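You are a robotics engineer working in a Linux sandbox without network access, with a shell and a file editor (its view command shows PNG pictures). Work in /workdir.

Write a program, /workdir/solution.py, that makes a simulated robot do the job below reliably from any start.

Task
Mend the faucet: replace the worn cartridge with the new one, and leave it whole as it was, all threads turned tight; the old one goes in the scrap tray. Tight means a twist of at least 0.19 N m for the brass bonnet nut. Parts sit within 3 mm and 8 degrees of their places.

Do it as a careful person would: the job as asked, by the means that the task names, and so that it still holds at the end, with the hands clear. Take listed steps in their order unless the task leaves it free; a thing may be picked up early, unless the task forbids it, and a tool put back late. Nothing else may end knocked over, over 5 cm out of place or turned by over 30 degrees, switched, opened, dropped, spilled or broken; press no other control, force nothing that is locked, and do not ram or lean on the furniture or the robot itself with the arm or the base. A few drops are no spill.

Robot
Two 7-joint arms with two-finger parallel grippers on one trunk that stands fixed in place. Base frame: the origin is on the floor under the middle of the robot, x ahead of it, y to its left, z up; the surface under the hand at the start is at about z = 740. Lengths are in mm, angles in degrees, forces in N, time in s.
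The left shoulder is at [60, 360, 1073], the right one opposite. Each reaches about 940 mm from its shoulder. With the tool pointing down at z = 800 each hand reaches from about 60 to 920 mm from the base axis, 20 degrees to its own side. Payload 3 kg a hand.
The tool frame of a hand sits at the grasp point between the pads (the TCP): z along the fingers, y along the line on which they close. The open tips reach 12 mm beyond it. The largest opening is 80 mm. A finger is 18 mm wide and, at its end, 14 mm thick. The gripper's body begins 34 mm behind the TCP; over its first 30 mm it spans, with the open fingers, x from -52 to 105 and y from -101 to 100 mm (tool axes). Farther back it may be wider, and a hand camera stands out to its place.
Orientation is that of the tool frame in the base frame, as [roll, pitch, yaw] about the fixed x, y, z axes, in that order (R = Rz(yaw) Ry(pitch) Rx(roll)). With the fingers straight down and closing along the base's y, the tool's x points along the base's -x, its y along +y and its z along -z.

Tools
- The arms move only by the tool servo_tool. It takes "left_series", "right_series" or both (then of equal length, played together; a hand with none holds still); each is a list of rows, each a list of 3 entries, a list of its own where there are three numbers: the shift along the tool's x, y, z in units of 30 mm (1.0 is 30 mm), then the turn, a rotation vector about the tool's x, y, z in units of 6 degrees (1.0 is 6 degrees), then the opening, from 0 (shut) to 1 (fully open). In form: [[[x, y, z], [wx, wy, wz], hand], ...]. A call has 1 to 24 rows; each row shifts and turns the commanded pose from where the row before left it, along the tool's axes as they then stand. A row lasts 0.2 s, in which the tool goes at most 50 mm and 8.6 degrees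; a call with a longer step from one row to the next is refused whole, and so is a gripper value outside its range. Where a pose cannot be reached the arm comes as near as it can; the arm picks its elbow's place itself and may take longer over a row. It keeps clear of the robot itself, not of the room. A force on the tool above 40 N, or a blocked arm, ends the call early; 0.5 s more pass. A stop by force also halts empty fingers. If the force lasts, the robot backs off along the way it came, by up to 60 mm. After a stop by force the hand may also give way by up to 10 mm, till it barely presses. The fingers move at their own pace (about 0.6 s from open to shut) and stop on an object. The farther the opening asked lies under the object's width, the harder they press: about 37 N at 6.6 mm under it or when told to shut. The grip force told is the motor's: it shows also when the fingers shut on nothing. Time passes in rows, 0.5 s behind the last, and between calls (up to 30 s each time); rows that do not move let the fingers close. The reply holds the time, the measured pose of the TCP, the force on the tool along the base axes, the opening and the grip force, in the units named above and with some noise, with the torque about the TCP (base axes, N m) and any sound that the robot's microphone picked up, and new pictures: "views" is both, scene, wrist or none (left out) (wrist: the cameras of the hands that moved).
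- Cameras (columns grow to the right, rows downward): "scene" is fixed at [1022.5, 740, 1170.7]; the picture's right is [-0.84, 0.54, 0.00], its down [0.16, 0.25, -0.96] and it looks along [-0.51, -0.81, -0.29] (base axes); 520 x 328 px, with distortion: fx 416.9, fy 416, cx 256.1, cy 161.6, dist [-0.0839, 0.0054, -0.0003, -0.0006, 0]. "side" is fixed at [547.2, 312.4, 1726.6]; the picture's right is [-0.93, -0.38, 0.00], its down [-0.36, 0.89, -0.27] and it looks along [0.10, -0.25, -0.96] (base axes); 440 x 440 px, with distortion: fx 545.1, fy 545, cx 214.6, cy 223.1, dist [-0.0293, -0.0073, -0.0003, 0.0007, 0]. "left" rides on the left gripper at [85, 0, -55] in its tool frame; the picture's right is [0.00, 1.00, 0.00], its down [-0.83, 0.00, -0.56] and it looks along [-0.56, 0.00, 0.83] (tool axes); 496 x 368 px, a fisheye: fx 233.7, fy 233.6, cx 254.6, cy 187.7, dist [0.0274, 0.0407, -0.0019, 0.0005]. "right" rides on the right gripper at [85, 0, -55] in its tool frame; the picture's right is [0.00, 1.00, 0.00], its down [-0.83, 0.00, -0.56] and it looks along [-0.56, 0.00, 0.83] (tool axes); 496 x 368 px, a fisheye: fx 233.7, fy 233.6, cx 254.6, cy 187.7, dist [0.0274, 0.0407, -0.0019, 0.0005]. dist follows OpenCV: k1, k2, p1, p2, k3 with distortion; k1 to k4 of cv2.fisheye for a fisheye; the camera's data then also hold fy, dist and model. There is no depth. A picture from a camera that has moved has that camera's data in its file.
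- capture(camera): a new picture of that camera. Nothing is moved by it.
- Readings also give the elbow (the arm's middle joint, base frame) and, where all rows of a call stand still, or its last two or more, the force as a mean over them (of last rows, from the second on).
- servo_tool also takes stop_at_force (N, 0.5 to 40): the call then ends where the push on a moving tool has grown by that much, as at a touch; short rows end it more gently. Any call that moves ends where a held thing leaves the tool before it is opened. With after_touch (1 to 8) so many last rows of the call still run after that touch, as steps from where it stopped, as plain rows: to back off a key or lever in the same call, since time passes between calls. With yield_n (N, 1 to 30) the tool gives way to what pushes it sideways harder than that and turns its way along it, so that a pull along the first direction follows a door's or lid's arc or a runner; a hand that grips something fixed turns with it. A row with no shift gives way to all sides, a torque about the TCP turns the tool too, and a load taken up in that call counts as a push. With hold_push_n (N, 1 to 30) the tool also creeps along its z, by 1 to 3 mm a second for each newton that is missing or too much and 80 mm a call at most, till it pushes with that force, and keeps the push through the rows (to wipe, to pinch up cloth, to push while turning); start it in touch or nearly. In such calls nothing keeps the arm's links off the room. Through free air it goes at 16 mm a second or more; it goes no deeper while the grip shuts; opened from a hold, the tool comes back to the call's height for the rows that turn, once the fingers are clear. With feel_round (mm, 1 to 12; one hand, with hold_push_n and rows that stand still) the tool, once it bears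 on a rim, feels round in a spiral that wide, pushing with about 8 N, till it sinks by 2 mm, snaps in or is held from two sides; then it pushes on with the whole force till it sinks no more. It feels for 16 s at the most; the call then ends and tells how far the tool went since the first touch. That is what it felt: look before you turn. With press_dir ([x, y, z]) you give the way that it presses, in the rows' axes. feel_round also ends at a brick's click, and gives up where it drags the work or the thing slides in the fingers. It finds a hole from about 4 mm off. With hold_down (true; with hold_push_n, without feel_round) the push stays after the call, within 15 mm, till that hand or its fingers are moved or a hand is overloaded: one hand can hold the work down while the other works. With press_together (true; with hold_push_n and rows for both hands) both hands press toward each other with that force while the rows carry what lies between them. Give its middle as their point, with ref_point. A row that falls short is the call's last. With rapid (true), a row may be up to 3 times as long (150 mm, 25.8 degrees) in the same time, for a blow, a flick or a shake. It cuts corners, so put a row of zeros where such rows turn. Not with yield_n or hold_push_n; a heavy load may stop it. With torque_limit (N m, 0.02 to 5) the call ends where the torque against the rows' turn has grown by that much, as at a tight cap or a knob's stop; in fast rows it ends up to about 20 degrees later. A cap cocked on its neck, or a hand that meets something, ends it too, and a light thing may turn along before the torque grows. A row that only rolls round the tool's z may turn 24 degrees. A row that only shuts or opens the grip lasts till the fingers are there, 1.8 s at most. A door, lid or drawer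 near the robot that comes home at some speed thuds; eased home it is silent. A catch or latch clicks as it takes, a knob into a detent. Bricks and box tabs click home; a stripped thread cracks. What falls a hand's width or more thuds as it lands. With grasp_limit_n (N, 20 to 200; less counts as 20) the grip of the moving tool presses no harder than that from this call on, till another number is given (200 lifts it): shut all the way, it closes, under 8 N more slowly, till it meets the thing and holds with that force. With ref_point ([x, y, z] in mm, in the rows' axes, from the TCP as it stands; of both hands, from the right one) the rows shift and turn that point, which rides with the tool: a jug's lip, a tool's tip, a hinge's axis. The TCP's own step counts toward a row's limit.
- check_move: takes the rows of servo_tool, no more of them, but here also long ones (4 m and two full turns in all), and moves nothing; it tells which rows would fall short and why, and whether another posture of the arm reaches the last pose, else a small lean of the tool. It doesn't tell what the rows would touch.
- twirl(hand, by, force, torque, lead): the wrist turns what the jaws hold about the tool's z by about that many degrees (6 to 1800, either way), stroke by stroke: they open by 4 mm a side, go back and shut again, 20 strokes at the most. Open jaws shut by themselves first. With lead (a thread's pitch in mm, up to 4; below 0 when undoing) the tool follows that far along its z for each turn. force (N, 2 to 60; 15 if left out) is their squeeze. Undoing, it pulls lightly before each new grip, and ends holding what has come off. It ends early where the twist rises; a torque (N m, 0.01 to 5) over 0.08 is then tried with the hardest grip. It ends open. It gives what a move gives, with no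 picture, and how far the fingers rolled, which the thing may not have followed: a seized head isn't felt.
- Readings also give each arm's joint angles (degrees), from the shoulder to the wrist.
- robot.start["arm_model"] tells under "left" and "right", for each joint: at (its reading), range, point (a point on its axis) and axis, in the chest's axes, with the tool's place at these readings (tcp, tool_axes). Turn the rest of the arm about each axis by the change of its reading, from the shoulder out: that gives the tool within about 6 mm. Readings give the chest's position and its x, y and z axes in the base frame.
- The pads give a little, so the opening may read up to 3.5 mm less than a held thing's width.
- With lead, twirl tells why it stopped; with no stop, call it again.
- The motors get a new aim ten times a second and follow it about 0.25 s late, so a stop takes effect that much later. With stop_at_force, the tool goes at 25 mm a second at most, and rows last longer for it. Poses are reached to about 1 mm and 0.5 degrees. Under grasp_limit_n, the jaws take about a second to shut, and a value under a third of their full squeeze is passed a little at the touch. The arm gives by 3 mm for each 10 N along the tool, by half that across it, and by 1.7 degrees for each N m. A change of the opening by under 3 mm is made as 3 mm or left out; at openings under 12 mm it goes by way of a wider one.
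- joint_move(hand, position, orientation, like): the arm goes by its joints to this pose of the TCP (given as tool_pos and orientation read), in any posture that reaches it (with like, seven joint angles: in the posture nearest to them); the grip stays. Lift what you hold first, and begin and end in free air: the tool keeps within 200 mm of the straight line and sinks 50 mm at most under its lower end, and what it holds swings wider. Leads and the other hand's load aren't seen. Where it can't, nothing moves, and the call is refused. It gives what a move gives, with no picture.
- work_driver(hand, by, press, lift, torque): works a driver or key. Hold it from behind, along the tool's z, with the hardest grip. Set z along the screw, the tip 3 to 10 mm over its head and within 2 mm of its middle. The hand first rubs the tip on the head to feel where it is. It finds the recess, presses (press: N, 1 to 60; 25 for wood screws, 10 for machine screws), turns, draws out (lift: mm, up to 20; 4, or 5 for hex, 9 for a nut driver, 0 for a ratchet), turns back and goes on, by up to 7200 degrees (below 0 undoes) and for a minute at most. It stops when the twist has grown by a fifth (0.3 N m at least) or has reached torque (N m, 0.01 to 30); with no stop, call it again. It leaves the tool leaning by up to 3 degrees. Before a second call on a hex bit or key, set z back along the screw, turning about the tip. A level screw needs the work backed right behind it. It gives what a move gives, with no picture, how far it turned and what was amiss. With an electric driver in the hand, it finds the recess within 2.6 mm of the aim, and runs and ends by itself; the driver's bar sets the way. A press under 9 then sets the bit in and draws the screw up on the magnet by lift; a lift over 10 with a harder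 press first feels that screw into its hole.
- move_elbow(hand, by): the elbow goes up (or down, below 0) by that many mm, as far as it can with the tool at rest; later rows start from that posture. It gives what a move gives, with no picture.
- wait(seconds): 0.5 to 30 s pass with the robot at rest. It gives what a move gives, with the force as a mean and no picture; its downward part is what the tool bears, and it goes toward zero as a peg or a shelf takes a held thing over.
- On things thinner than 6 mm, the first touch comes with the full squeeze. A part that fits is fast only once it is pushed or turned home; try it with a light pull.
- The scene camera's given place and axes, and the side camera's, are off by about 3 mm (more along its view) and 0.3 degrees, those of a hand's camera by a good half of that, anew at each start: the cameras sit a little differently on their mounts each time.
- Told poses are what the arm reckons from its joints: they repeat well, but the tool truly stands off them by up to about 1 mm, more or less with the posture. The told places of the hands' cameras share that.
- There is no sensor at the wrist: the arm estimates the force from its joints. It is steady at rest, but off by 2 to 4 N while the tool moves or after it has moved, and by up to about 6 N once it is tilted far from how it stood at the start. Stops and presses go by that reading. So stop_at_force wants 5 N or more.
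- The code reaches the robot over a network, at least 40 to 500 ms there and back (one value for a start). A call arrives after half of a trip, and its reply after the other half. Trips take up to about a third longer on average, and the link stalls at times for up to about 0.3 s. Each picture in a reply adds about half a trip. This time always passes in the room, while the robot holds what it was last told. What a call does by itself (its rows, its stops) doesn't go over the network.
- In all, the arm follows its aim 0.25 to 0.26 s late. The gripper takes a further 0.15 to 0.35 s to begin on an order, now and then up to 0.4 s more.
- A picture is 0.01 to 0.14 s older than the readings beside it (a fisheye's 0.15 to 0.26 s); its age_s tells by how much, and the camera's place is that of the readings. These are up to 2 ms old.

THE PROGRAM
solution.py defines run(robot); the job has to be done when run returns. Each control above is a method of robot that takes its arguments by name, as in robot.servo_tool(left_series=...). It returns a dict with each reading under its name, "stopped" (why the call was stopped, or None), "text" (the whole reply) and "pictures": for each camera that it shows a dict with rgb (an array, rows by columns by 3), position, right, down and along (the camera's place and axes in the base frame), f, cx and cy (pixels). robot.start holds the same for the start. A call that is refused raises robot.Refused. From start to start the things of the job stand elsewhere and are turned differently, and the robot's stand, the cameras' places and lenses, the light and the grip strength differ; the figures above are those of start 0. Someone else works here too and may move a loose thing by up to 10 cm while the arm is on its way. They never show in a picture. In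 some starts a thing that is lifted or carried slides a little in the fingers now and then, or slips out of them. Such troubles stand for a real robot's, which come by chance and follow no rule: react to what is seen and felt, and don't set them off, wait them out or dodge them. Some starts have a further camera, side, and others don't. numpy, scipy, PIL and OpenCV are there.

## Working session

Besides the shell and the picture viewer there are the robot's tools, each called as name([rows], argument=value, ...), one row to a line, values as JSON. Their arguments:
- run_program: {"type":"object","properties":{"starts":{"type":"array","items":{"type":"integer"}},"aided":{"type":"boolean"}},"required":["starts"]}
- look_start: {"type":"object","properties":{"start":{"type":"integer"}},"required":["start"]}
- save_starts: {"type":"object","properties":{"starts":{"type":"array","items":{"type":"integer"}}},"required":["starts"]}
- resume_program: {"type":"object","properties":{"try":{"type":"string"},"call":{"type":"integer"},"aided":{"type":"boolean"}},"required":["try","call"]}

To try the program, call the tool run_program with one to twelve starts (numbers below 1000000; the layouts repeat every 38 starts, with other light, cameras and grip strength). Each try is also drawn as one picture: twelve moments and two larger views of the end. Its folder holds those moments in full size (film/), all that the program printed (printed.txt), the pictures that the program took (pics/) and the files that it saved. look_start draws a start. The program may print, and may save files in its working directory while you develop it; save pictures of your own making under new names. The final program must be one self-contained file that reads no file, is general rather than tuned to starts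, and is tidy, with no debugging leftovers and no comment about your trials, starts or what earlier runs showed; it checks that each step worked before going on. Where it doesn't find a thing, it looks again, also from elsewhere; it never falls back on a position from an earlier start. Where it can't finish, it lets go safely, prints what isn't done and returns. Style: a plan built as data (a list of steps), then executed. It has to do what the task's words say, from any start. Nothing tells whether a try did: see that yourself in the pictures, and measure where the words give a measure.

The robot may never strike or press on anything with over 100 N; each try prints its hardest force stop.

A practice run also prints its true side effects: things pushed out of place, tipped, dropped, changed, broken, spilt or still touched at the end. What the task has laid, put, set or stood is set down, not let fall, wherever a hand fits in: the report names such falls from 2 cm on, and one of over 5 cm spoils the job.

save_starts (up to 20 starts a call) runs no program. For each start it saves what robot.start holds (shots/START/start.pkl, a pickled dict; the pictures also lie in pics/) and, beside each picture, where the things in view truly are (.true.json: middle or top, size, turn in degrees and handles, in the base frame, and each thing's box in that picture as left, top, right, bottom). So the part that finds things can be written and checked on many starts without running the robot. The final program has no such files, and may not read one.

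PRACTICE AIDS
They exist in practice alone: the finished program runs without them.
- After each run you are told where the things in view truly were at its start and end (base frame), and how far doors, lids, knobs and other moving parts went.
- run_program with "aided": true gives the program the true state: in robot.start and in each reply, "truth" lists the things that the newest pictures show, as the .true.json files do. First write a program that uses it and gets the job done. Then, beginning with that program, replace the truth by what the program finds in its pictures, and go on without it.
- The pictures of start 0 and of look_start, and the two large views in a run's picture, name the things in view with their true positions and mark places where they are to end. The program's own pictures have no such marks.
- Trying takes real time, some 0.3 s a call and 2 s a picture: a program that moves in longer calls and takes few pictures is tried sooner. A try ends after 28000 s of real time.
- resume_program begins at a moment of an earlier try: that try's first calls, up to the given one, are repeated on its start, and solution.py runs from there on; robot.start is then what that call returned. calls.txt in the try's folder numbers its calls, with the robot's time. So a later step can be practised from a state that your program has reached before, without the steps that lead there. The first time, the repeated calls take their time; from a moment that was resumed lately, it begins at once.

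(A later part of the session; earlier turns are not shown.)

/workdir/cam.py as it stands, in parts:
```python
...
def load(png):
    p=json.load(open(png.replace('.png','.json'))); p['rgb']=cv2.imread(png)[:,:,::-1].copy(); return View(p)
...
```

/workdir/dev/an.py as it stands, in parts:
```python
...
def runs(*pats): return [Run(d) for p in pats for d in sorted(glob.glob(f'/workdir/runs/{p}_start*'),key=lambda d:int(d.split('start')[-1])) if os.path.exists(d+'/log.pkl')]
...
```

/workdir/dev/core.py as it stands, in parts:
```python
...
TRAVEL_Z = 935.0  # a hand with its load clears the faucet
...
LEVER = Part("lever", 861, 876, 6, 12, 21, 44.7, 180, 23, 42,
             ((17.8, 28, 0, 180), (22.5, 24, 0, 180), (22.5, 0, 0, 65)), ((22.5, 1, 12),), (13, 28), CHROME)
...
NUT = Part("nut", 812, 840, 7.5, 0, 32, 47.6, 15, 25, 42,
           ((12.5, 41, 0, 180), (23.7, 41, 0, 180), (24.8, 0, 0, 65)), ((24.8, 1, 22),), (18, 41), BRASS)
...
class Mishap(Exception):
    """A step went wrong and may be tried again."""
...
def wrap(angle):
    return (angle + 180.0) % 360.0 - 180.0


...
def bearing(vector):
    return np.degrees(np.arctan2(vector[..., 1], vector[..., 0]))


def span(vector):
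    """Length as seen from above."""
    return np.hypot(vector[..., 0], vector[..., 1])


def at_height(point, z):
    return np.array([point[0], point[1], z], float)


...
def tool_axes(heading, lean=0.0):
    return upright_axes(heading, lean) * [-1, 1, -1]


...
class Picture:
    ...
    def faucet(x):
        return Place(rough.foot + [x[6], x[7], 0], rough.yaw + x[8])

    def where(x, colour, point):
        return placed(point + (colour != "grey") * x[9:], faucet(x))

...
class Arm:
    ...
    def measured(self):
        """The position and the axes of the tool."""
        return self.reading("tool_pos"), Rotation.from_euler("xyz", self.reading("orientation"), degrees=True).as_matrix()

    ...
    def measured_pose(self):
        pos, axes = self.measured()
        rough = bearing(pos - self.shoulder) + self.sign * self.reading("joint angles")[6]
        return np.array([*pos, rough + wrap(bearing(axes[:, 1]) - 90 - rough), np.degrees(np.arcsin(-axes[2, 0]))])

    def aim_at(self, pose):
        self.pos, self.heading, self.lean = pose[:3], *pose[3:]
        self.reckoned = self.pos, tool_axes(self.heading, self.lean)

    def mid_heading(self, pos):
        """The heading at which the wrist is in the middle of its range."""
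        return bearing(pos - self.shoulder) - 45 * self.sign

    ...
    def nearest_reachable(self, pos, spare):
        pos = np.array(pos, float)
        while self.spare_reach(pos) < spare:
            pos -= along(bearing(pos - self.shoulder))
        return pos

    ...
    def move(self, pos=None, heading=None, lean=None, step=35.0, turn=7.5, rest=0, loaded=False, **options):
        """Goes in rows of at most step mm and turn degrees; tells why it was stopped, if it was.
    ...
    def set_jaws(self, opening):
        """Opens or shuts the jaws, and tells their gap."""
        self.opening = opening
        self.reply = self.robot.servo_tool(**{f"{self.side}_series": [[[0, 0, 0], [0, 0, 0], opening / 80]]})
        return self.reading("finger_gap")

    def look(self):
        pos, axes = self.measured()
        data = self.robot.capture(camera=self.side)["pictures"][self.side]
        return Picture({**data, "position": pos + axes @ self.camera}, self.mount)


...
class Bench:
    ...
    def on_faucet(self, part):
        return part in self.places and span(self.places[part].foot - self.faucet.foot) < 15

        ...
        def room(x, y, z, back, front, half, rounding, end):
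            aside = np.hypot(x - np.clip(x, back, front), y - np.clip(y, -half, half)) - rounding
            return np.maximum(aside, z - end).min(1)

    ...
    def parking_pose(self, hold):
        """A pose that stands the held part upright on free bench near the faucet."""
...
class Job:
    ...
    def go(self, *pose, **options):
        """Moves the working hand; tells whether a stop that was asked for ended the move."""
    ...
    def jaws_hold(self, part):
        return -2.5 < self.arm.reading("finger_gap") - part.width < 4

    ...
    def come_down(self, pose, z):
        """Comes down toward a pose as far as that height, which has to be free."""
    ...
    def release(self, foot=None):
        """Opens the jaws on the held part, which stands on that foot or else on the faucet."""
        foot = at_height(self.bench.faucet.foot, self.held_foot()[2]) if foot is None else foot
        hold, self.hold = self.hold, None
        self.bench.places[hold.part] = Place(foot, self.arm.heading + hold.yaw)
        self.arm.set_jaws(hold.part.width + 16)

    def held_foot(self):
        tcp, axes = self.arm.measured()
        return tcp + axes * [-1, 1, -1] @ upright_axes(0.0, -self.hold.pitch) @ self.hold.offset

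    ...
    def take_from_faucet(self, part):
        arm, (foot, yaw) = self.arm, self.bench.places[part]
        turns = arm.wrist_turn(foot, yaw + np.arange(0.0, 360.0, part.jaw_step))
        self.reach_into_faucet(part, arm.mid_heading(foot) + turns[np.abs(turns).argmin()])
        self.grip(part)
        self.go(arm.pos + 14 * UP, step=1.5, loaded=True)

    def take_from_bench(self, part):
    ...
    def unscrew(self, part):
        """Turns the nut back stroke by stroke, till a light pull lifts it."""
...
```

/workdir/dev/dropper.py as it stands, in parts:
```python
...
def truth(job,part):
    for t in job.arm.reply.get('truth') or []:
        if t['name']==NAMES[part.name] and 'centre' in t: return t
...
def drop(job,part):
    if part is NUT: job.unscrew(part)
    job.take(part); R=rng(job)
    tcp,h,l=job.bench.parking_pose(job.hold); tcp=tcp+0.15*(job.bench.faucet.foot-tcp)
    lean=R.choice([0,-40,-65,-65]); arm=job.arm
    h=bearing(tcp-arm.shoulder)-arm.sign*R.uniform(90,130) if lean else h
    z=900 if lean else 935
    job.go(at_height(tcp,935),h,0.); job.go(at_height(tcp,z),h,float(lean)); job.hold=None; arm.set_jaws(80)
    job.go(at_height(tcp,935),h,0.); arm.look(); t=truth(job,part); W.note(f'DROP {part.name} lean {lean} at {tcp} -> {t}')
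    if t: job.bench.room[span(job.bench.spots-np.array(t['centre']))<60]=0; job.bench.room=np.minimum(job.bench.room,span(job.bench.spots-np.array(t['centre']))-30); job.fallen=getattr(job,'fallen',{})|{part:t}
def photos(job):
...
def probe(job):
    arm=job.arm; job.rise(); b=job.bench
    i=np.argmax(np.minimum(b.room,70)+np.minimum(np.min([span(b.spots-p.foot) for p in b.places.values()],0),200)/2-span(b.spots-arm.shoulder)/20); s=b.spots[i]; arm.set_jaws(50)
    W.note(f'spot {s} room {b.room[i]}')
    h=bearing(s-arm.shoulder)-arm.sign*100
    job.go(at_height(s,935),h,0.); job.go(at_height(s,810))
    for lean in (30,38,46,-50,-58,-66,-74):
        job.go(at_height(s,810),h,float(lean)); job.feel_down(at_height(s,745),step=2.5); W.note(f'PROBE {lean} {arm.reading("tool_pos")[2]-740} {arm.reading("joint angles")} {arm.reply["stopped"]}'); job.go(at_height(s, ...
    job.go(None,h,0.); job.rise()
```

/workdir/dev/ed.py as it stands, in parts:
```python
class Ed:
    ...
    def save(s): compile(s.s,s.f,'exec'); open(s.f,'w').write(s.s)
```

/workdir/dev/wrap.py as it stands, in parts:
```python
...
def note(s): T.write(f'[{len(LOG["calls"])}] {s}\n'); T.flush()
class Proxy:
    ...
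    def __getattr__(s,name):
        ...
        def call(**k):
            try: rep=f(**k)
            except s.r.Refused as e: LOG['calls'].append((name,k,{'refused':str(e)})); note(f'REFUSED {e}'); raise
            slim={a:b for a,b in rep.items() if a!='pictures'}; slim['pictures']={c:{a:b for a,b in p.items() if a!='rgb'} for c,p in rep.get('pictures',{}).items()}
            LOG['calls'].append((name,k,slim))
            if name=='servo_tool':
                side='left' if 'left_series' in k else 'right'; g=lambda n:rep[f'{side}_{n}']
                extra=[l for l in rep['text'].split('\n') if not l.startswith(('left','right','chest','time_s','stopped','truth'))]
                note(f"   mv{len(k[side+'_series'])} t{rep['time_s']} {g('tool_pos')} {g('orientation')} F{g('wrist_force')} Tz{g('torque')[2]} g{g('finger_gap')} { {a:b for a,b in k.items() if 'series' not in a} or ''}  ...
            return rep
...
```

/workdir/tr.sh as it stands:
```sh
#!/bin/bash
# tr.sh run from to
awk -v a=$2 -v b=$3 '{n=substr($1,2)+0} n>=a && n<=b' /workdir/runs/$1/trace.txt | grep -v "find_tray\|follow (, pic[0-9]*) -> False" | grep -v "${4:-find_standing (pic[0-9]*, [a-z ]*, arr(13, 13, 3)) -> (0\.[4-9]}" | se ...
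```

```bash
cd /workdir; python - <<'E'
from dev.an import *
L=Run('033_start1').L
for n in (27,28,30): print(L['calls'][n][1]['right_series'][:2] if 'right_series' in L['calls'][n][1] else L['calls'][n][1]['left_series'][:2]); print(L['calls'][n][2].get('text','')[:1500]); print({k:v for k,v in L['calls'][n][2].items() if k not in ('text','truth')});print()
E
```

```text
[[[0.130625, 0.230764, 0.000718], [0.025494, -0.006741, -1.219222], 0.625], [[0.096469, 0.245163, 0.0], [0.0, 0.0, -1.23075], 0.625]]
time_s: 46.6
left_tool_pos: [400.4, 360.0, 1120.3]
left_orientation: [-179.8, 0.1, 135.0]
left_wrist_force: [0.2, -1.2, 0.7]
left_torque: [0.33, 0.13, 0.13]
left_finger_gap: 80.1
left_grip_force: 0.1
left_joint angles: [13.9, -40.6, -11.7, 147.7, -7.7, 72.4, -37.7]
left_elbow: [-75.9, 411.1, 1365.9]
right_tool_pos: [806.3, -62.9, 934.3]
right_orientation: [-179.8, -0.1, 162.7]
right_wrist_force: [0.1, -1.5, 0.4]
right_torque: [0.23, -0.02, 0.09]
right_finger_gap: 50.1
right_grip_force: 0.0
right_joint angles: [20.8, 69.3, 3.1, 28.0, -3.1, 83.0, 39.6]
right_elbow: [361.8, -239.9, 1108.0]
right hand out of reach, approached as far as the arm can: row 7 (row 7: the arm is stretched; short by 6.0 mm and 4.0 degrees)
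right joints allow a turn about the tool's z of: [80.0, -250.0]
chest position: [0.1, -0.0, 1073.0]
chest axes: [[1.0, 0.0, 0.0], [0.0, 1.0, 0.0], [0.0, 0.0, 1.0]]
{'stopped': None, 'time_s': 46.6, 'left_tool_pos': [400.4, 360.0, 1120.3], 'left_orientation': [-179.8, 0.1, 135.0], 'left_wrist_force': [0.2, -1.2, 0.7], 'left_torque': [0.33, 0.13, 0.13], 'left_finger_gap': 80.1, 'left_grip_force': 0.1, 'left_joint angles': [13.9, -40.6, -11.7, 147.7, -7.7, 72.4, -37.7], 'left_elbow': [-75.9, 411.1, 1365.9], 'right_tool_pos': [806.3, -62.9, 934.3], 'right_orientation': [-179.8, -0.1, 162.7], 'right_wrist_force': [0.1, -1.5, 0.4], 'right_torque': [0.23, -0.02, 0.09], 'right_finger_gap': 50.1, 'right_grip_force': 0.0, 'right_joint angles': [20.8, 69.3, 3.1, 28.0, -3.1, 83.0, 39.6], 'right_elbow': [361.8, -239.9, 1108.0], 'right hand out of reach, approached as far as the arm can': 'row 7 (row 7: the arm is stretched; short by 6.0 mm and 4.0 degrees)', "right joints allow a turn about the tool's z of": [80.0, -250.0], 'chest position': [0.1, -0.0, 1073.0], 'chest axes': [[1.0, 0.0, 0.0], [0.0, 1.0, 0.0], [0.0, 0.0, 1.0]], 'pictures': {}}

[[[-0.138188, -0.224311, 0.0], [0.0, 0.0, -1.23075], 0.625], [[-0.108212, -0.240211, 0.0], [0.0, 0.0, -1.23075], 0.625]]
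time_s: 47.8
left_tool_pos: [400.5, 360.0, 1120.2]
left_orientation: [-179.8, 0.1, 135.0]
left_wrist_force: [0.4, -1.1, 0.8]
left_torque: [0.38, 0.16, 0.1]
left_finger_gap: 80.1
left_grip_force: 0.1
left_joint angles: [13.9, -40.5, -11.7, 147.7, -7.7, 72.4, -37.7]
left_elbow: [-75.9, 411.1, 1365.9]
right_tool_pos: [810.0, -78.3, 934.4]
right_orientation: [-179.7, -0.1, 177.4]
right_wrist_force: [-0.4, 0.0, -0.5]
right_torque: [0.08, -0.02, 0.13]
right_finger_gap: 50.1
right_grip_force: 0.1
right_joint angles: [19.2, 65.2, 3.9, 35.4, -3.8, 79.8, 24.1]
right_elbow: [362.0, -249.1, 1131.0]
right joints allow a turn about the tool's z of: [100.0, -240.0]
chest position: [0.2, 0.1, 1073.0]
chest axes: [[1.0, 0.0, -0.0001], [0.0, 1.0, -0.0001], [0.0001, 0.0001, 1.0]]
{'stopped': None, 'time_s': 47.8, 'left_tool_pos': [400.5, 360.0, 1120.2], 'left_orientation': [-179.8, 0.1, 135.0], 'left_wrist_force': [0.4, -1.1, 0.8], 'left_torque': [0.38, 0.16, 0.1], 'left_finger_gap': 80.1, 'left_grip_force': 0.1, 'left_joint angles': [13.9, -40.5, -11.7, 147.7, -7.7, 72.4, -37.7], 'left_elbow': [-75.9, 411.1, 1365.9], 'right_tool_pos': [810.0, -78.3, 934.4], 'right_orientation': [-179.7, -0.1, 177.4], 'right_wrist_force': [-0.4, 0.0, -0.5], 'right_torque': [0.08, -0.02, 0.13], 'right_finger_gap': 50.1, 'right_grip_force': 0.1, 'right_joint angles': [19.2, 65.2, 3.9, 35.4, -3.8, 79.8, 24.1], 'right_elbow': [362.0, -249.1, 1131.0], "right joints allow a turn about the tool's z of": [100.0, -240.0], 'chest position': [0.2, 0.1, 1073.0], 'chest axes': [[1.0, 0.0, -0.0001], [0.0, 1.0, -0.0001], [0.0001, 0.0001, 1.0]], 'pictures': {}}

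[[[0.0, 0.0, -1.041667], [0.0, 0.0, 0.0], 0.625], [[0.0, 0.0, -1.041667], [0.0, 0.0, 0.0], 0.625]]
time_s: 49.2
left_tool_pos: [400.3, 359.9, 1120.3]
left_orientation: [-179.8, 0.1, 135.0]
left_wrist_force: [0.3, -1.0, 0.3]
left_torque: [0.18, 0.24, -0.06]
left_finger_gap: 80.1
left_grip_force: 0.2
left_joint angles: [13.9, -40.5, -11.7, 147.7, -7.7, 72.4, -37.7]
left_elbow: [-75.9, 411.1, 1365.9]
right_tool_pos: [809.3, -78.2, 965.4]
right_orientation: [-179.8, 0.1, 177.4]
right_wrist_force: [0.1, 0.0, 0.1]
right_torque: [0.1, 0.07, -0.05]
right_finger_gap: 50.1
right_grip_force: 0.0
right_joint angles: [19.5, 67.6, 4.3, 26.5, -4.2, 86.0, 24.0]
right_elbow: [363.1, -246.0, 1117.1]
right hand out of reach, approached as far as the arm can: row 2 (row 2: the arm is stretched; short by 31.0 mm and 0.0 degrees)
right joints allow a turn about the tool's z of: [100.0, -230.0]
chest position: [-0.0, -0.0, 1073.0]
chest axes: [[1.0, 0.0, 0.0], [0.0, 1.0, 0.0], [0.0, 0.0, 1.0]]
{'stopped': None, 'time_s': 49.2, 'left_tool_pos': [400.3, 359.9, 1120.3], 'left_orientation': [-179.8, 0.1, 135.0], 'left_wrist_force': [0.3, -1.0, 0.3], 'left_torque': [0.18, 0.24, -0.06], 'left_finger_gap': 80.1, 'left_grip_force': 0.2, 'left_joint angles': [13.9, -40.5, -11.7, 147.7, -7.7, 72.4, -37.7], 'left_elbow': [-75.9, 411.1, 1365.9], 'right_tool_pos': [809.3, -78.2, 965.4], 'right_orientation': [-179.8, 0.1, 177.4], 'right_wrist_force': [0.1, 0.0, 0.1], 'right_torque': [0.1, 0.07, -0.05], 'right_finger_gap': 50.1, 'right_grip_force': 0.0, 'right_joint angles': [19.5, 67.6, 4.3, 26.5, -4.2, 86.0, 24.0], 'right_elbow': [363.1, -246.0, 1117.1], 'right hand out of reach, approached as far as the arm can': 'row 2 (row 2: the arm is stretched; short by 31.0 mm and 0.0 degrees)', "right joints allow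 a turn about the tool's z of": [100.0, -230.0], 'chest position': [-0.0, -0.0, 1073.0], 'chest axes': [[1.0, 0.0, 0.0], [0.0, 1.0, 0.0], [0.0, 0.0, 1.0]], 'pictures': {}}
```

```bash
cd /workdir; python - <<'E'
from dev.an import *
import re,collections
C=collections.Counter(); K=collections.Counter(); H=collections.Counter()
for r in runs('02[0-9]','03*'):
    for name,k,rep in r.L['calls']:
        if rep.get('stopped'): C[re.sub(r'[-\d.]+','#',rep['stopped'])]+=1
        for key in rep:
            if 'reach' in key or 'short' in key: K[(r.name,key,re.sub(r'row \d+','row',rep[key]))]+=1
        if rep.get('heard'): H[re.sub(r'[-\d.]+','#',str(rep['heard']))]+=1
for d in (C,K,H):
    for k,v in d.most_common(): print(v,k)
E
```

```text
Traceback (most recent call last):
  File "<stdin>", line 5, in <module>
TypeError: list indices must be integers or slices, not str
```

```bash
cd /workdir; ./tr.sh 029_start2 30 40; ./tr.sh 029_start31 29 35;  ./tr.sh 029_start31 86 95; grep -n "slipped" runs/031_start8/trace.txt
```

```text
[30]    mv1 t54.8 [654.3, 46.0, 881.6] [-179.8, -0.1, 44.6] F[-1.5, 1.3, 0.5] Tz0.08 g68.0   
[30] > grip (, lever)
[31]    mv1 t56.8 [654.1, 45.7, 882.1] [179.9, 0.2, 44.5] F[-1.3, 1.1, 0.1] Tz0.08 g44.7   
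[32]    mv10 t59.7 [653.7, 45.7, 896.1] [179.9, 0.2, 44.5] F[-1.3, 1.2, 0.2] Tz0.0 g44.7   
[33]    mv2 t60.9 [653.8, 46.0, 934.4] [179.9, 0.2, 44.6] F[0.0, 2.6, -0.5] Tz-0.02 g44.7   
[33] > set_down (, )
[33] best_pose (, lever, 28) -> ([498.09  81.65 761.  ], -105.40, 0.00)
[34]    mv6 t63.1 [497.6, 81.6, 934.6] [179.7, 0.2, 74.6] F[0.0, 1.4, 0.7] Tz-0.05 g44.7   
[35] find_held (pic35, Hold(lever,[ -0.  -0. -21.],p0.0,y180.0), [497.6  81.6 934.6]) -> (0.45, [ -2.18   0.01 -19.19], -3.74)
[35] peak_yaw (arr(360,)) -> 73.99
[35] Hold(lever,[ -2.18   0.01 -19.19],p-3.7,y179.4)
[35] best_pose (, lever, 28) -> ([497.51  79.56 759.19], -105.40, -3.74)
[36]    mv2 t65.8 [494.7, 68.4, 934.9] [179.8, -3.6, 74.6] F[-1.0, 1.9, 1.0] Tz-0.05 g44.7   
[37] find_held (pic37, Hold(lever,[ -2.18   0.01 -19.19],p-3.7,y179.4), [494.7  68.4 934.9]) -> (0.48, [ -2.06   0.13 -19.16], -4.11)
[37] peak_yaw (arr(360,)) -> 74.07
[37] Hold(lever,[ -2.06   0.13 -19.16],p-4.1,y179.5)
[38]    mv3 t68.5 [495.6, 73.7, 855.8] [-179.9, -3.7, 74.7] F[0.2, 1.4, 1.3] Tz0.05 g34.6  STOP row 3 : the held thing left the tool; the commanded pose is now the measured one ['heard: thud']
[38] PRINT While trying to take off the lever: the lever slipped out of the jaws.
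[39]    mv1 t70.4 [495.6, 73.7, 855.8] [180.0, -3.7, 74.7] F[-0.1, 1.1, 1.1] Tz0.03 g79.9   
[39] > search (, lever)
[40]    mv3 t71.8 [493.3, 68.7, 935.2] [-179.9, -3.7, 74.7] F[-0.7, 1.4, -0.6] Tz0.0 g79.9   
[29]    mv1 t63.7 [652.9, -96.2, 882.8] [-180.0, 0.0, 45.0] F[2.3, 0.7, 0.2] Tz-0.2 g68.1   
[29] > grip (, lever)
[30]    mv1 t65.8 [652.8, -96.1, 882.3] [-180.0, 0.0, 45.1] F[2.1, 0.9, -0.5] Tz-0.16 g44.5   
[31]    mv10 t68.9 [653.1, -95.9, 895.2] [-180.0, 0.0, 45.1] F[2.3, 2.0, -2.2] Tz-0.11 g44.5   
[32]    mv2 t70.4 [653.5, -95.8, 934.4] [-180.0, 0.0, 45.0] F[1.7, 1.9, -2.3] Tz0.03 g44.5   
[32] > set_down (, )
[32] best_pose (, lever, 28) -> ([496.85 -60.21 761.  ], -105.08, 0.00)
[33]    mv6 t72.8 [496.4, -59.3, 935.2] [179.8, 0.1, 74.6] F[1.9, 1.9, -0.2] Tz-0.12 g30.9  STOP row 6 : the held thing left the tool; the commanded pose is now the measured one ['heard: thud']
[33] PRINT While trying to take off the lever: the lever slipped out of the jaws.
[34]    mv1 t74.6 [496.8, -59.4, 935.3] [179.9, 0.2, 74.6] F[2.5, 1.3, -0.4] Tz-0.18 g80.1   
[34] > search (, lever)
[35]    mv16 t78.8 [653.4, -96.3, 934.8] [180.0, 0.0, -22.4] F[1.8, 1.1, 0.2] Tz-0.08 g80.1   
[86]    mv12 t191.4 [652.8, -96.4, 851.3] [179.8, -0.2, -27.7] F[0.7, 1.6, -0.9] Tz-0.14 g63.2   
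[87]    mv1 t192.6 [653.1, -95.8, 849.3] [179.9, -0.2, -27.4] F[1.5, 2.4, -0.4] Tz-0.1 g63.2   
[87] > grip (, nut)
[88]    mv1 t194.6 [653.1, -95.9, 849.5] [179.9, -0.2, -27.4] F[1.8, 2.2, -0.5] Tz-0.1 g48.9   
[89]    mv1 t195.8 [653.1, -95.9, 849.5] [179.9, -0.2, -27.4] F[2.4, 1.3, -5.1] Tz-0.11 g48.9   [(146.0, 837.0)]
[90]    mv16 t200.0 [653.2, -95.6, 851.0] [-179.8, 0.0, -137.3] F[1.6, -1.2, -1.5] Tz-0.15 g48.9 {'tl': 1.0}  [(36.0, 838.0)]
[91]    mv4 t201.8 [653.1, -96.0, 855.6] [-179.8, 0.0, -137.5] F[0.3, 0.1, -0.4] Tz-0.14 g48.9   [(35.0, 843.0)]
[91] STEP take off the nut
[91] > take (, nut)
[92]    mv3 t203.6 [653.3, -95.8, 935.9] [-179.8, 0.0, -137.5] F[1.4, 1.4, -0.5] Tz-0.15 g48.9   [(35.0, 923.0)]
[92] > set_down (, )
[92] best_pose (, nut, 28) -> ([ 580.85 -204.21  772.  ], 42.41, 0.00)
[93]    mv5 t205.7 [580.7, -204.4, 934.6] [-179.8, 0.0, -137.5] F[2.2, 0.8, 0.9] Tz-0.14 g33.0  STOP row 5 : the held thing left the tool; the commanded pose is now the measured one ['heard: thud'][(3
[93] PRINT While trying to take off the nut: the nut slipped out of the jaws.
[94]    mv1 t207.5 [580.8, -204.4, 934.7] [-179.8, 0.0, -137.5] F[2.0, 1.2, 0.4] Tz-0.14 g80.1   
[94] > search (, nut)
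[95]    mv6 t209.9 [652.8, -96.0, 935.6] [-179.8, 0.0, -142.3] F[2.5, -1.1, -1.2] Tz-0.1 g80.1   
332:[177] PRINT While trying to put the ring back: the ring slipped out of the jaws.
```

```bash
cd /workdir; python - <<'E'
from dev.an import *
import re,collections
C=collections.Counter(); K=collections.Counter(); H=collections.Counter()
for r in runs('02[5-9]','03*'):
    if not isinstance(r.L,dict): continue
    for name,k,rep in r.L['calls']:
        if rep.get('stopped'): C[re.sub(r'[-\d.]+','#',rep['stopped'])]+=1
        for key in rep:
            if 'reach' in key or 'short' in key: K[(r.name,key,re.sub(r'row \d+','row',rep[key]))]+=1
        if rep.get('heard'): H[re.sub(r'[-\d.]+','#',str(rep['heard']))]+=1
for d in (C,K,H):
    for k,v in d.most_common(): print(v,k)
E
```

```text
171 stopped in row # (right hand): the force on the tool changed by as much as was asked; the commanded pose now lies on the row's line, as far along as the tool got
169 stopped in row # (left hand): the force on the tool changed by as much as was asked; the commanded pose now lies on the row's line, as far along as the tool got
135 stopped in row # (right hand): the torque grew by the amount asked; the commanded pose is now the measured one
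22 stopped in row # (left hand): the torque grew by the amount asked; the commanded pose is now the measured one
4 stopped in row # (right hand): the force on the tool passed its limit at # N (the readings are from after the stop); the commanded pose is now the measured one
3 stopped in row # (left hand): the held thing left the tool; the commanded pose is now the measured one
2 stopped in row # (right hand): the arm was blocked (forearm on something outside); the commanded pose is now the measured one
1 stopped in row # (right hand): the held thing left the tool; the commanded pose is now the measured one
1 stopped in row # (left hand): it sank and bears again, or is held from two sides; the commanded pose is now the measured one
1 stopped in row # (right hand): the arm was blocked; the commanded pose is now the measured one
2 ('033_start1', 'right hand out of reach, approached as far as the arm can', 'row (row: the arm is stretched; short by 31.0 mm and 0.0 degrees)')
1 ('033_start1', 'right hand out of reach, approached as far as the arm can', 'row (row: the arm is stretched; short by 6.0 mm and 4.0 degrees)')
1 ('033_start1', 'right hand out of reach, approached as far as the arm can', 'row (row: the arm is stretched; short by 21.0 mm and 0.0 degrees)')
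22 pop
16 snap
4 thud
```

```bash
cd /workdir; python - <<'E'
from dev.an import *
r=Run('031_start11'); side=r.L['side']
for n,(name,k,rep) in enumerate(r.L['calls'][:100],1):
    if name=='servo_tool' and side+'_series' in k and len(k[side+'_series'])>5: print(n,rep[side+'_tool_pos'],rep[side+'_elbow'],rep[side+'_joint angles'],(rep['stopped'] or '')[30:80])
E
```

```text
4 [700.3, -54.3, 1049.6] [275.1, -274.1, 1303.1] [18.5, 30.7, 9.3, 78.6, -4.8, 71.0, 77.7] 
6 [700.3, -54.1, 1049.6] [288.9, -298.0, 1297.9] [6.3, 33.0, 26.2, 78.0, -14.7, 72.4, -37.4] 
8 [700.0, -54.1, 1050.1] [308.1, -329.1, 1284.1] [-6.6, 38.7, 45.8, 77.3, -27.8, 75.5, -150.7] 
13 [497.2, -80.2, 1050.0] [94.0, -295.0, 1390.9] [-31.8, -7.7, 62.8, 125.8, 8.5, 58.2, -181.5] 
15 [497.3, -79.0, 934.7] [194.0, -350.0, 1371.0] [-28.5, 13.6, 61.2, 132.1, -17.8, 42.6, -162.4] 
17 [498.1, -79.9, 934.9] [184.1, -336.1, 1373.9] [-20.1, 10.8, 52.7, 132.2, -12.9, 42.0, -113.8] 
19 [497.8, -79.5, 934.9] [177.8, -327.0, 1375.9] [-12.8, 9.3, 45.4, 132.3, -10.1, 41.5, -63.6] 
21 [497.6, -79.5, 935.3] [174.0, -321.0, 1375.9] [-6.6, 8.3, 39.3, 132.4, -8.1, 41.3, -13.3] 
23 [497.7, -79.7, 935.2] [171.2, -315.8, 1377.0] [-1.1, 7.7, 33.8, 132.5, -6.7, 41.2, 37.7] 
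25 [497.3, -79.2, 935.0] [169.1, -312.9, 1376.9] [3.8, 7.3, 28.9, 132.7, -5.2, 40.8, 88.8] 
27 [495.8, -79.9, 934.9] [170.1, -315.1, 1377.0] [0.4, 7.5, 32.3, 132.6, -6.0, 41.5, 36.7] 
31 [495.3, -80.5, 896.3] [198.9, -318.1, 1366.1] [-1.8, 12.9, 33.9, 133.7, -12.3, 36.0, 40.9] 
33 [626.6, 76.3, 934.2] [302.1, -251.1, 1264.1] [15.7, 41.0, 28.6, 83.9, -21.3, 60.3, 48.4] 
38 [626.0, 75.8, 766.3] [335.1, -229.0, 1189.9] [19.6, 55.4, 22.3, 84.9, -29.9, 42.9, 54.1] 
39 [626.0, 76.5, 761.0] [335.9, -226.9, 1187.0] [20.1, 55.9, 21.8, 84.8, -30.2, 42.2, 54.5]  the force on the tool changed by as much as was a
44 [495.8, -80.1, 934.3] [180.0, -332.2, 1375.8] [-18.5, 9.7, 51.1, 133.1, -11.2, 40.9, -34.5] 
48 [495.4, -80.0, 862.1] [239.0, -341.1, 1345.9] [-12.4, 21.3, 43.3, 132.9, -26.4, 34.2, -23.9] 
50 [363.4, -32.3, 934.3] [70.1, -290.9, 1391.9] [-10.0, -8.2, 58.2, 146.5, 11.0, 38.2, 23.5] 
53 [363.0, -32.1, 784.1] [252.1, -295.0, 1329.0] [5.4, 25.5, 34.4, 143.2, -44.1, 20.7, 63.8] 
54 [363.3, -32.3, 777.9] [255.9, -292.8, 1324.9] [6.4, 26.5, 33.0, 142.7, -45.3, 20.1, 64.8]  the force on the tool changed by as much as was a
59 [494.7, -80.6, 934.5] [184.0, -339.0, 1374.0] [-23.2, 11.1, 55.9, 132.7, -14.1, 42.1, 90.2] 
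64 [494.9, -79.9, 845.0] [308.0, -453.9, 1263.2] [-37.5, 47.9, 69.3, 129.1, -63.5, 51.3, -74.7] : the arm was blocked; the commanded pose is now t
```

View /workdir/runs/031_start11/film.png

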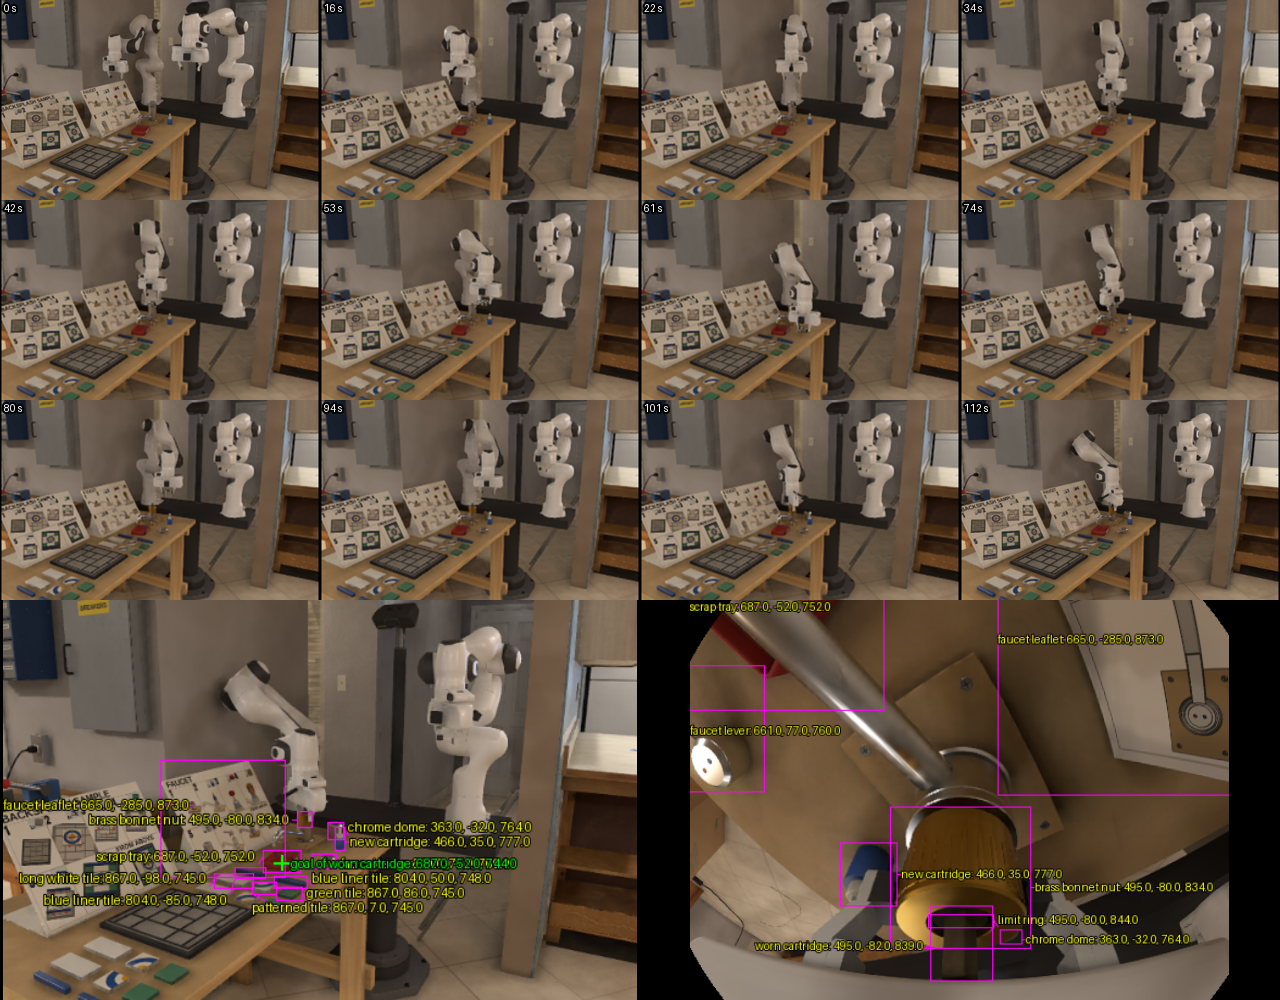

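```bash
cd /workdir; cp dev/core.py dev/core_v3.py; python - <<'E'
from dev.ed import Ed
e=Ed()
e.rep('''        self.aim_at(self.measured_pose())
        self.reckoned = self.measured()  # where the rows sent so far put the tool
''','''        self.aim_here()
''')
e.rep('''        self.reckoned = self.pos, tool_axes(self.heading, self.lean)

''','''        self.reckoned = self.pos, tool_axes(self.heading, self.lean)  # where the rows so far put the tool

    def aim_here(self):
        self.aim_at(self.measured_pose())
        self.reckoned = self.measured()

''')
e.rep('''            if self.reply["stopped"]:
                self.aim_at(start + way * ((self.measured_pose() - start) @ way) / (way @ way + 1e-9))
                if "stop_at_force" not in options:
                    self.reckoned = self.measured()
                return self.reply["stopped"]
''','''            stopped = self.reply["stopped"] or "out of reach" * ("out of reach" in self.reply["text"])
            if stopped and "asked" not in stopped:
                self.aim_here()
                raise Mishap(f"the arm was stopped ({stopped})")
            if stopped:
                self.aim_at(start + way * ((self.measured_pose() - start) @ way) / (way @ way + 1e-9))
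                if "torque_limit" in options:
                    self.reckoned = self.measured()
                return True
''')
e.rep('''Rotation.from_matrix([axes, true_axes]).mean().as_matrix()
        return None
''','''Rotation.from_matrix([axes, true_axes]).mean().as_matrix()
        return False

    def lift_elbow(self):
        """Undoes the elbow's drift to the side."""
        self.reply = self.robot.move_elbow(hand=self.side, by=200)
''')
e.rep('''tells why it was stopped, if it was.''','''tells whether a stop that was asked for ended it.''')
e.rep('''        """Moves the working hand; tells whether a stop that was asked for ended the move."""
''','''        """Moves the working hand, and checks that it keeps its load."""
''')
e.rep('''        if stopped and not options.keys() & {"stop_at_force", "torque_limit"}:
            raise Mishap(f"the arm was stopped: {stopped}")
        return bool(stopped)
''','''        return stopped
''')
e.rep('''        self.go(at_height(foot, TRAVEL_Z), heading, 0.0)
        self.come_down((foot''','''        self.go(at_height(foot, TRAVEL_Z), arm.mid_heading(foot), 0.0, turn=8.2)
        arm.lift_elbow()
        self.go(None, heading, turn=16)
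        self.come_down((foot''')
e.rep('''            (self.take_from_faucet if self.bench.on_faucet(part) else self.take_from_bench)(part)
''','''            if not self.bench.on_faucet(part):
                self.take_from_bench(part)
            elif part is NUT:
                self.unscrew(part)
            else:
                self.take_from_faucet(part)
''')
e.rep('''        if self.hold or not self.bench.on_faucet(part):
            return
        middle''','''        middle''')
e.rep('''    ("unscrew the nut", Job.unscrew, NUT),
    ("take off the nut", Job.lay_aside, NUT),
''','''    ("unscrew the nut", Job.lay_aside, NUT),
''')
e.rep('''        if self.hold and not self.jaws_hold(self.hold.part):
            self.missing.add(self.hold.part)
            self.hold = None
            self.arm.set_jaws(80)
''','''        if self.hold and not self.jaws_hold(self.hold.part):
            self.missing.add(self.hold.part)
            self.hold = None
            self.arm.set_jaws(80)
        elif self.hold and span(self.held_foot() - self.bench.faucet.foot) < 15 and self.held_foot()[2] < self.hold.part.entry:
            self.release()
''')
e.save()
E
python - <<'E'
import re
s=open('/workdir/dev/dropper.py').read()
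s=s.replace("    if part is NUT: job.unscrew(part)\n","")
s=s.replace("-span(b.spots-arm.shoulder)/20)","-np.maximum(span(b.spots-arm.shoulder)-680,0))")
open('/workdir/dev/dropper.py','w').write(s)
s=open('/workdir/dev/wrap.py').read()
s=s.replace("            if name=='servo_tool':","            if name in('move_elbow','check_move'): note(f\"   {name} {rep.get(k.get('hand','')+'_elbow')} {rep['text'][:300] if name=='check_move' else rep[k['hand']+'_joint angles']}\")\n            if name=='servo_tool':")
open('/workdir/dev/wrap.py','w').write(s)
E
```

```text
(no output)
```

run_program(starts=[22], aided=true)

```text
start 22: the program ran to its end; ended at 344 s after 213 calls; force stops 0; side effects: mixer worn was dropped, not set down; picture: runs/034_start22/film.png
truly, at the start (base frame, mm): new cartridge middle [455.0, -47.0, 777.0], turned 11.0 degrees; faucet lever middle [608.0, 0.0, 879.0], turned -135.0 degrees; chrome dome middle [583.0, -25.0, 834.0], turned -135.0 degrees; scrap tray top [631.0, 186.0, 744.0], turned -118.0 degrees; scrap tray middle [631.0, 186.0, 752.0], turned -118.0 degrees; blue liner tile middle [710.0, 286.0, 748.0], turned -45.0 degrees; green tile middle [729.0, 356.0, 745.0], turned -135.0 degrees
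truly, at the end (base frame, mm): new cartridge middle [524.0, 46.0, 777.0], turned -47.0 degrees; limit ring middle [583.0, 114.0, 744.0], turned 144.0 degrees; faucet lever middle [646.0, -79.0, 760.0], turned -133.0 degrees; brass bonnet nut middle [510.0, -116.0, 761.0], turned 34.0 degrees; chrome dome middle [583.0, -167.0, 764.0], turned -165.0 degrees; worn cartridge middle [467.0, 89.0, 755.0], turned 114.0 degrees; scrap tray top [631.0, 186.0, 744.0], turned -118.0 degrees; scrap tray middle [631.0, 186.0, 752.0], turned -118.0 degrees; blue liner tile middle [710.0, 286.0, 748.0], turned -45.0 degrees; blue liner tile middle [805.0, 190.0, 748.0], turned -45.0 degrees; green tile middle [729.0, 356.0, 745.0], turned -135.0 degrees; patterned tile middle [785.0, 300.0, 745.0], turned 45.0 degrees
[213] The faucet is mended.
```

```bash
cd /workdir; grep "PROBE\|DROP\|spot\|elbow" runs/034_start22/trace.txt | cut -c1-330; python - <<'E'
from dev.an import *
r=Run('034_start22')
E
```

```text
[27] spot [499.16 119.27 740.  ] room 71.39998626708984
[31] PROBE 30 15.299999999999955 [  -8.3   37.    29.3  127.3   20.    32.6 -129.3] stopped in row 24 (left hand): the force on the tool changed by as much as was asked; the commanded pose now lies on the row's line, as far along as the tool got
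[34] PROBE 38 20.5 [ -13.6   39.4   32.5  125.    23.6   38.9 -134.2] stopped in row 22 (left hand): the force on the tool changed by as much as was asked; the commanded pose now lies on the row's line, as far along as the tool got
[37] PROBE 46 34.799999999999955 [ -18.1   41.2   34.9  122.4   26.3   46.6 -136.8] stopped in row 16 (left hand): the force on the tool changed by as much as was asked; the commanded pose now lies on the row's line, as far along as the tool got
[40] PROBE -50 14.899999999999977 [ 56.8  36.4 -15.8 125.8 -64.4  45.9 -27.8] stopped in row 24 (left hand): the force on the tool changed by as much as was asked; the commanded pose now lies on the row's line, as far along as the tool got
[43] PROBE -58 20.100000000000023 [ 59.2  38.4 -15.2 123.9 -65.8  53.9 -25. ] stopped in row 22 (left hand): the force on the tool changed by as much as was asked; the commanded pose now lies on the row's line, as far along as the tool got
[46] PROBE -66 29.100000000000023 [ 61.8  40.5 -15.  122.1 -66.7  62.1 -22.8] stopped in row 19 (left hand): the force on the tool changed by as much as was asked; the commanded pose now lies on the row's line, as far along as the tool got
[49] PROBE -74 37.39999999999998 [ 64.2  43.1 -15.1 120.1 -67.2  69.7 -21.1] stopped in row 15 (left hand): the force on the tool changed by as much as was asked; the commanded pose now lies on the row's line, as far along as the tool got
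[72] DROP new cartridge lean 0 at [521.96  46.67 683.4 ] -> {'name': 'new cartridge', 'centre': [524.0, 46.0, 777.0], 'size': [35.0, 38.0, 74.0], 'yaw': -47.0, 'tilt': 0, 'foot_top_z': [740.0, 814.0]}
[74]    move_elbow [242.9, 249.9, 1321.1] [27.0, 26.2, 10.5, 103.4, -6.2, 50.8, -41.3]
[85] DROP lever lean -65 at [ 562.76 -157.33  646.85] -> {'name': 'faucet lever', 'centre': [646.0, -79.0, 760.0], 'size': [115.0, 45.0, 40.0], 'yaw': -133.0, 'tilt': 0, 'foot_top_z': [740.0, 780.0]}
[87]    move_elbow [237.9, 246.0, 1322.0] [29.6, 25.8, 7.4, 103.8, -4.4, 50.3, -42.3]
[98] DROP dome lean 0 at [ 583.16 -167.53  661.3 ] -> {'name': 'chrome dome', 'centre': [583.0, -167.0, 764.0], 'size': [55.0, 55.0, 48.0], 'yaw': -165.0, 'tilt': 0, 'foot_top_z': [740.0, 788.0]}
[100]    move_elbow [240.1, 246.0, 1321.2] [29.4, 26.1, 7.8, 103.3, -4.5, 51.1, -42.1]
[145] DROP nut lean 0 at [ 511.76 -116.53  656.2 ] -> {'name': 'brass bonnet nut', 'centre': [510.0, -116.0, 761.0], 'size': [48.0, 48.0, 42.0], 'yaw': 34.0, 'tilt': 0, 'foot_top_z': [740.0, 782.0]}
[147]    move_elbow [226.1, 228.1, 1321.9] [40.0, 25.8, -4.0, 103.5, 1.9, 50.7, -45.9]
[158] DROP ring lean -40 at [470.96  67.07 641.33] -> {'name': 'limit ring', 'centre': [583.0, 114.0, 744.0], 'size': [33.0, 33.0, 9.0], 'yaw': 144.0, 'tilt': 0, 'foot_top_z': [740.0, 749.0]}
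[160]    move_elbow [226.0, 227.0, 1320.9] [40.4, 26.0, -4.5, 103.4, 2.5, 50.9, -46.6]
[171] DROP worn cartridge lean -65 at [511.76 107.87 683.4 ] -> {'name': 'worn cartridge', 'centre': [467.0, 89.0, 755.0], 'size': [35.0, 38.0, 74.0], 'yaw': 114.0, 'tilt': 109, 'foot_top_z': [725.0, 785.0]}
```

View /workdir/runs/034_start22/film.png

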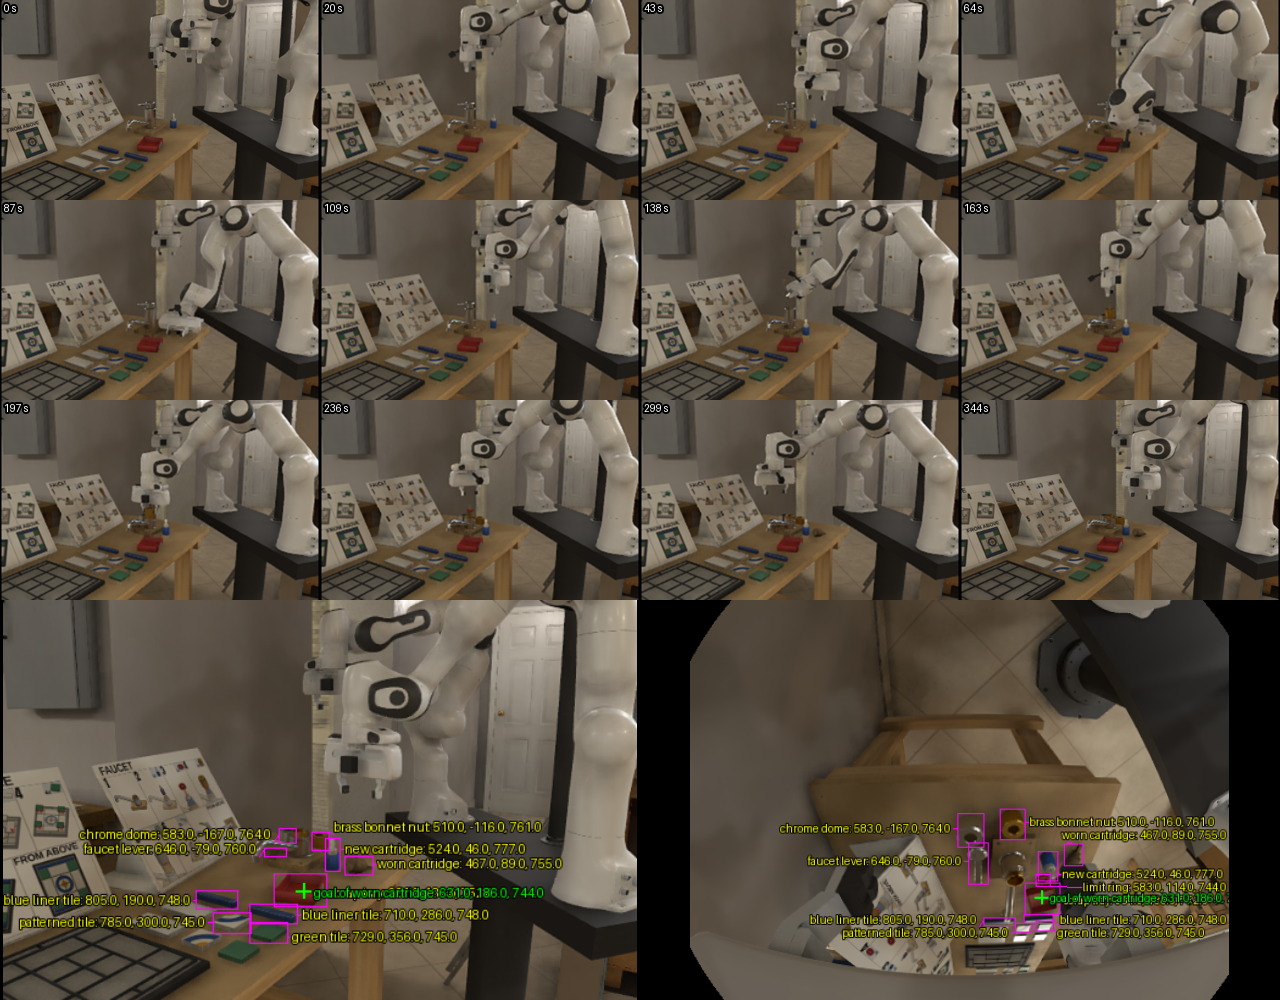

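```bash
cd /workdir; python - <<'E'
s=open('/workdir/dev/dropper.py').read()
a=s.index("    tcp,h,l=job.bench.parking_pose"); b=s.index("    if t: job.bench.room")
s=s[:a]+'''    arm=job.arm; b=job.bench
    far=span(b.spots-arm.shoulder); room=b.room.copy(); b.room=np.where(far<720,room,0)
    try: tcp,h,l=b.parking_pose(job.hold)
    except Mishap: b.room=room; tcp,h,l=b.parking_pose(job.hold)
    b.room=room
    tcp=arm.nearest_reachable(at_height(tcp+0.1*(b.faucet.foot-tcp),950),40)
    lean=R.choice([-80,-95,-135] if part is not LEVER else [-100,-135,-140])
    h=bearing(tcp-arm.shoulder)-arm.sign*R.uniform(95,115)
    z=950 if lean>-110 else 1030
    job.go(at_height(tcp,z),h,0.)
    try: job.go(at_height(tcp,z),h,float(lean))
    except Mishap as e: W.note(f'lean cut {e}')
    job.hold=None; arm.set_jaws(80)
    job.go(at_height(tcp,z),h,0.); arm.lift_elbow(); job.go(at_height(tcp,950)); arm.look(); t=truth(job,part); W.note(f'DROP {part.name} lean {lean} at {tcp} -> {t}')
'''+s[b:]
open('/workdir/dev/dropper.py','w').write(s)
E
cat > solution.py <<'E'
import sys; sys.path.insert(0,'/workdir/dev')
import wrap as W, dropper, core as C
def run(robot): W.run(robot,steps=1,extra=[('drop',dropper.drop,p) for p in (C.NEW,C.LEVER,C.DOME,C.NUT,C.RING,C.WORN)]+[('photos',dropper.photos)])
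E
```

```text
(no output)
```

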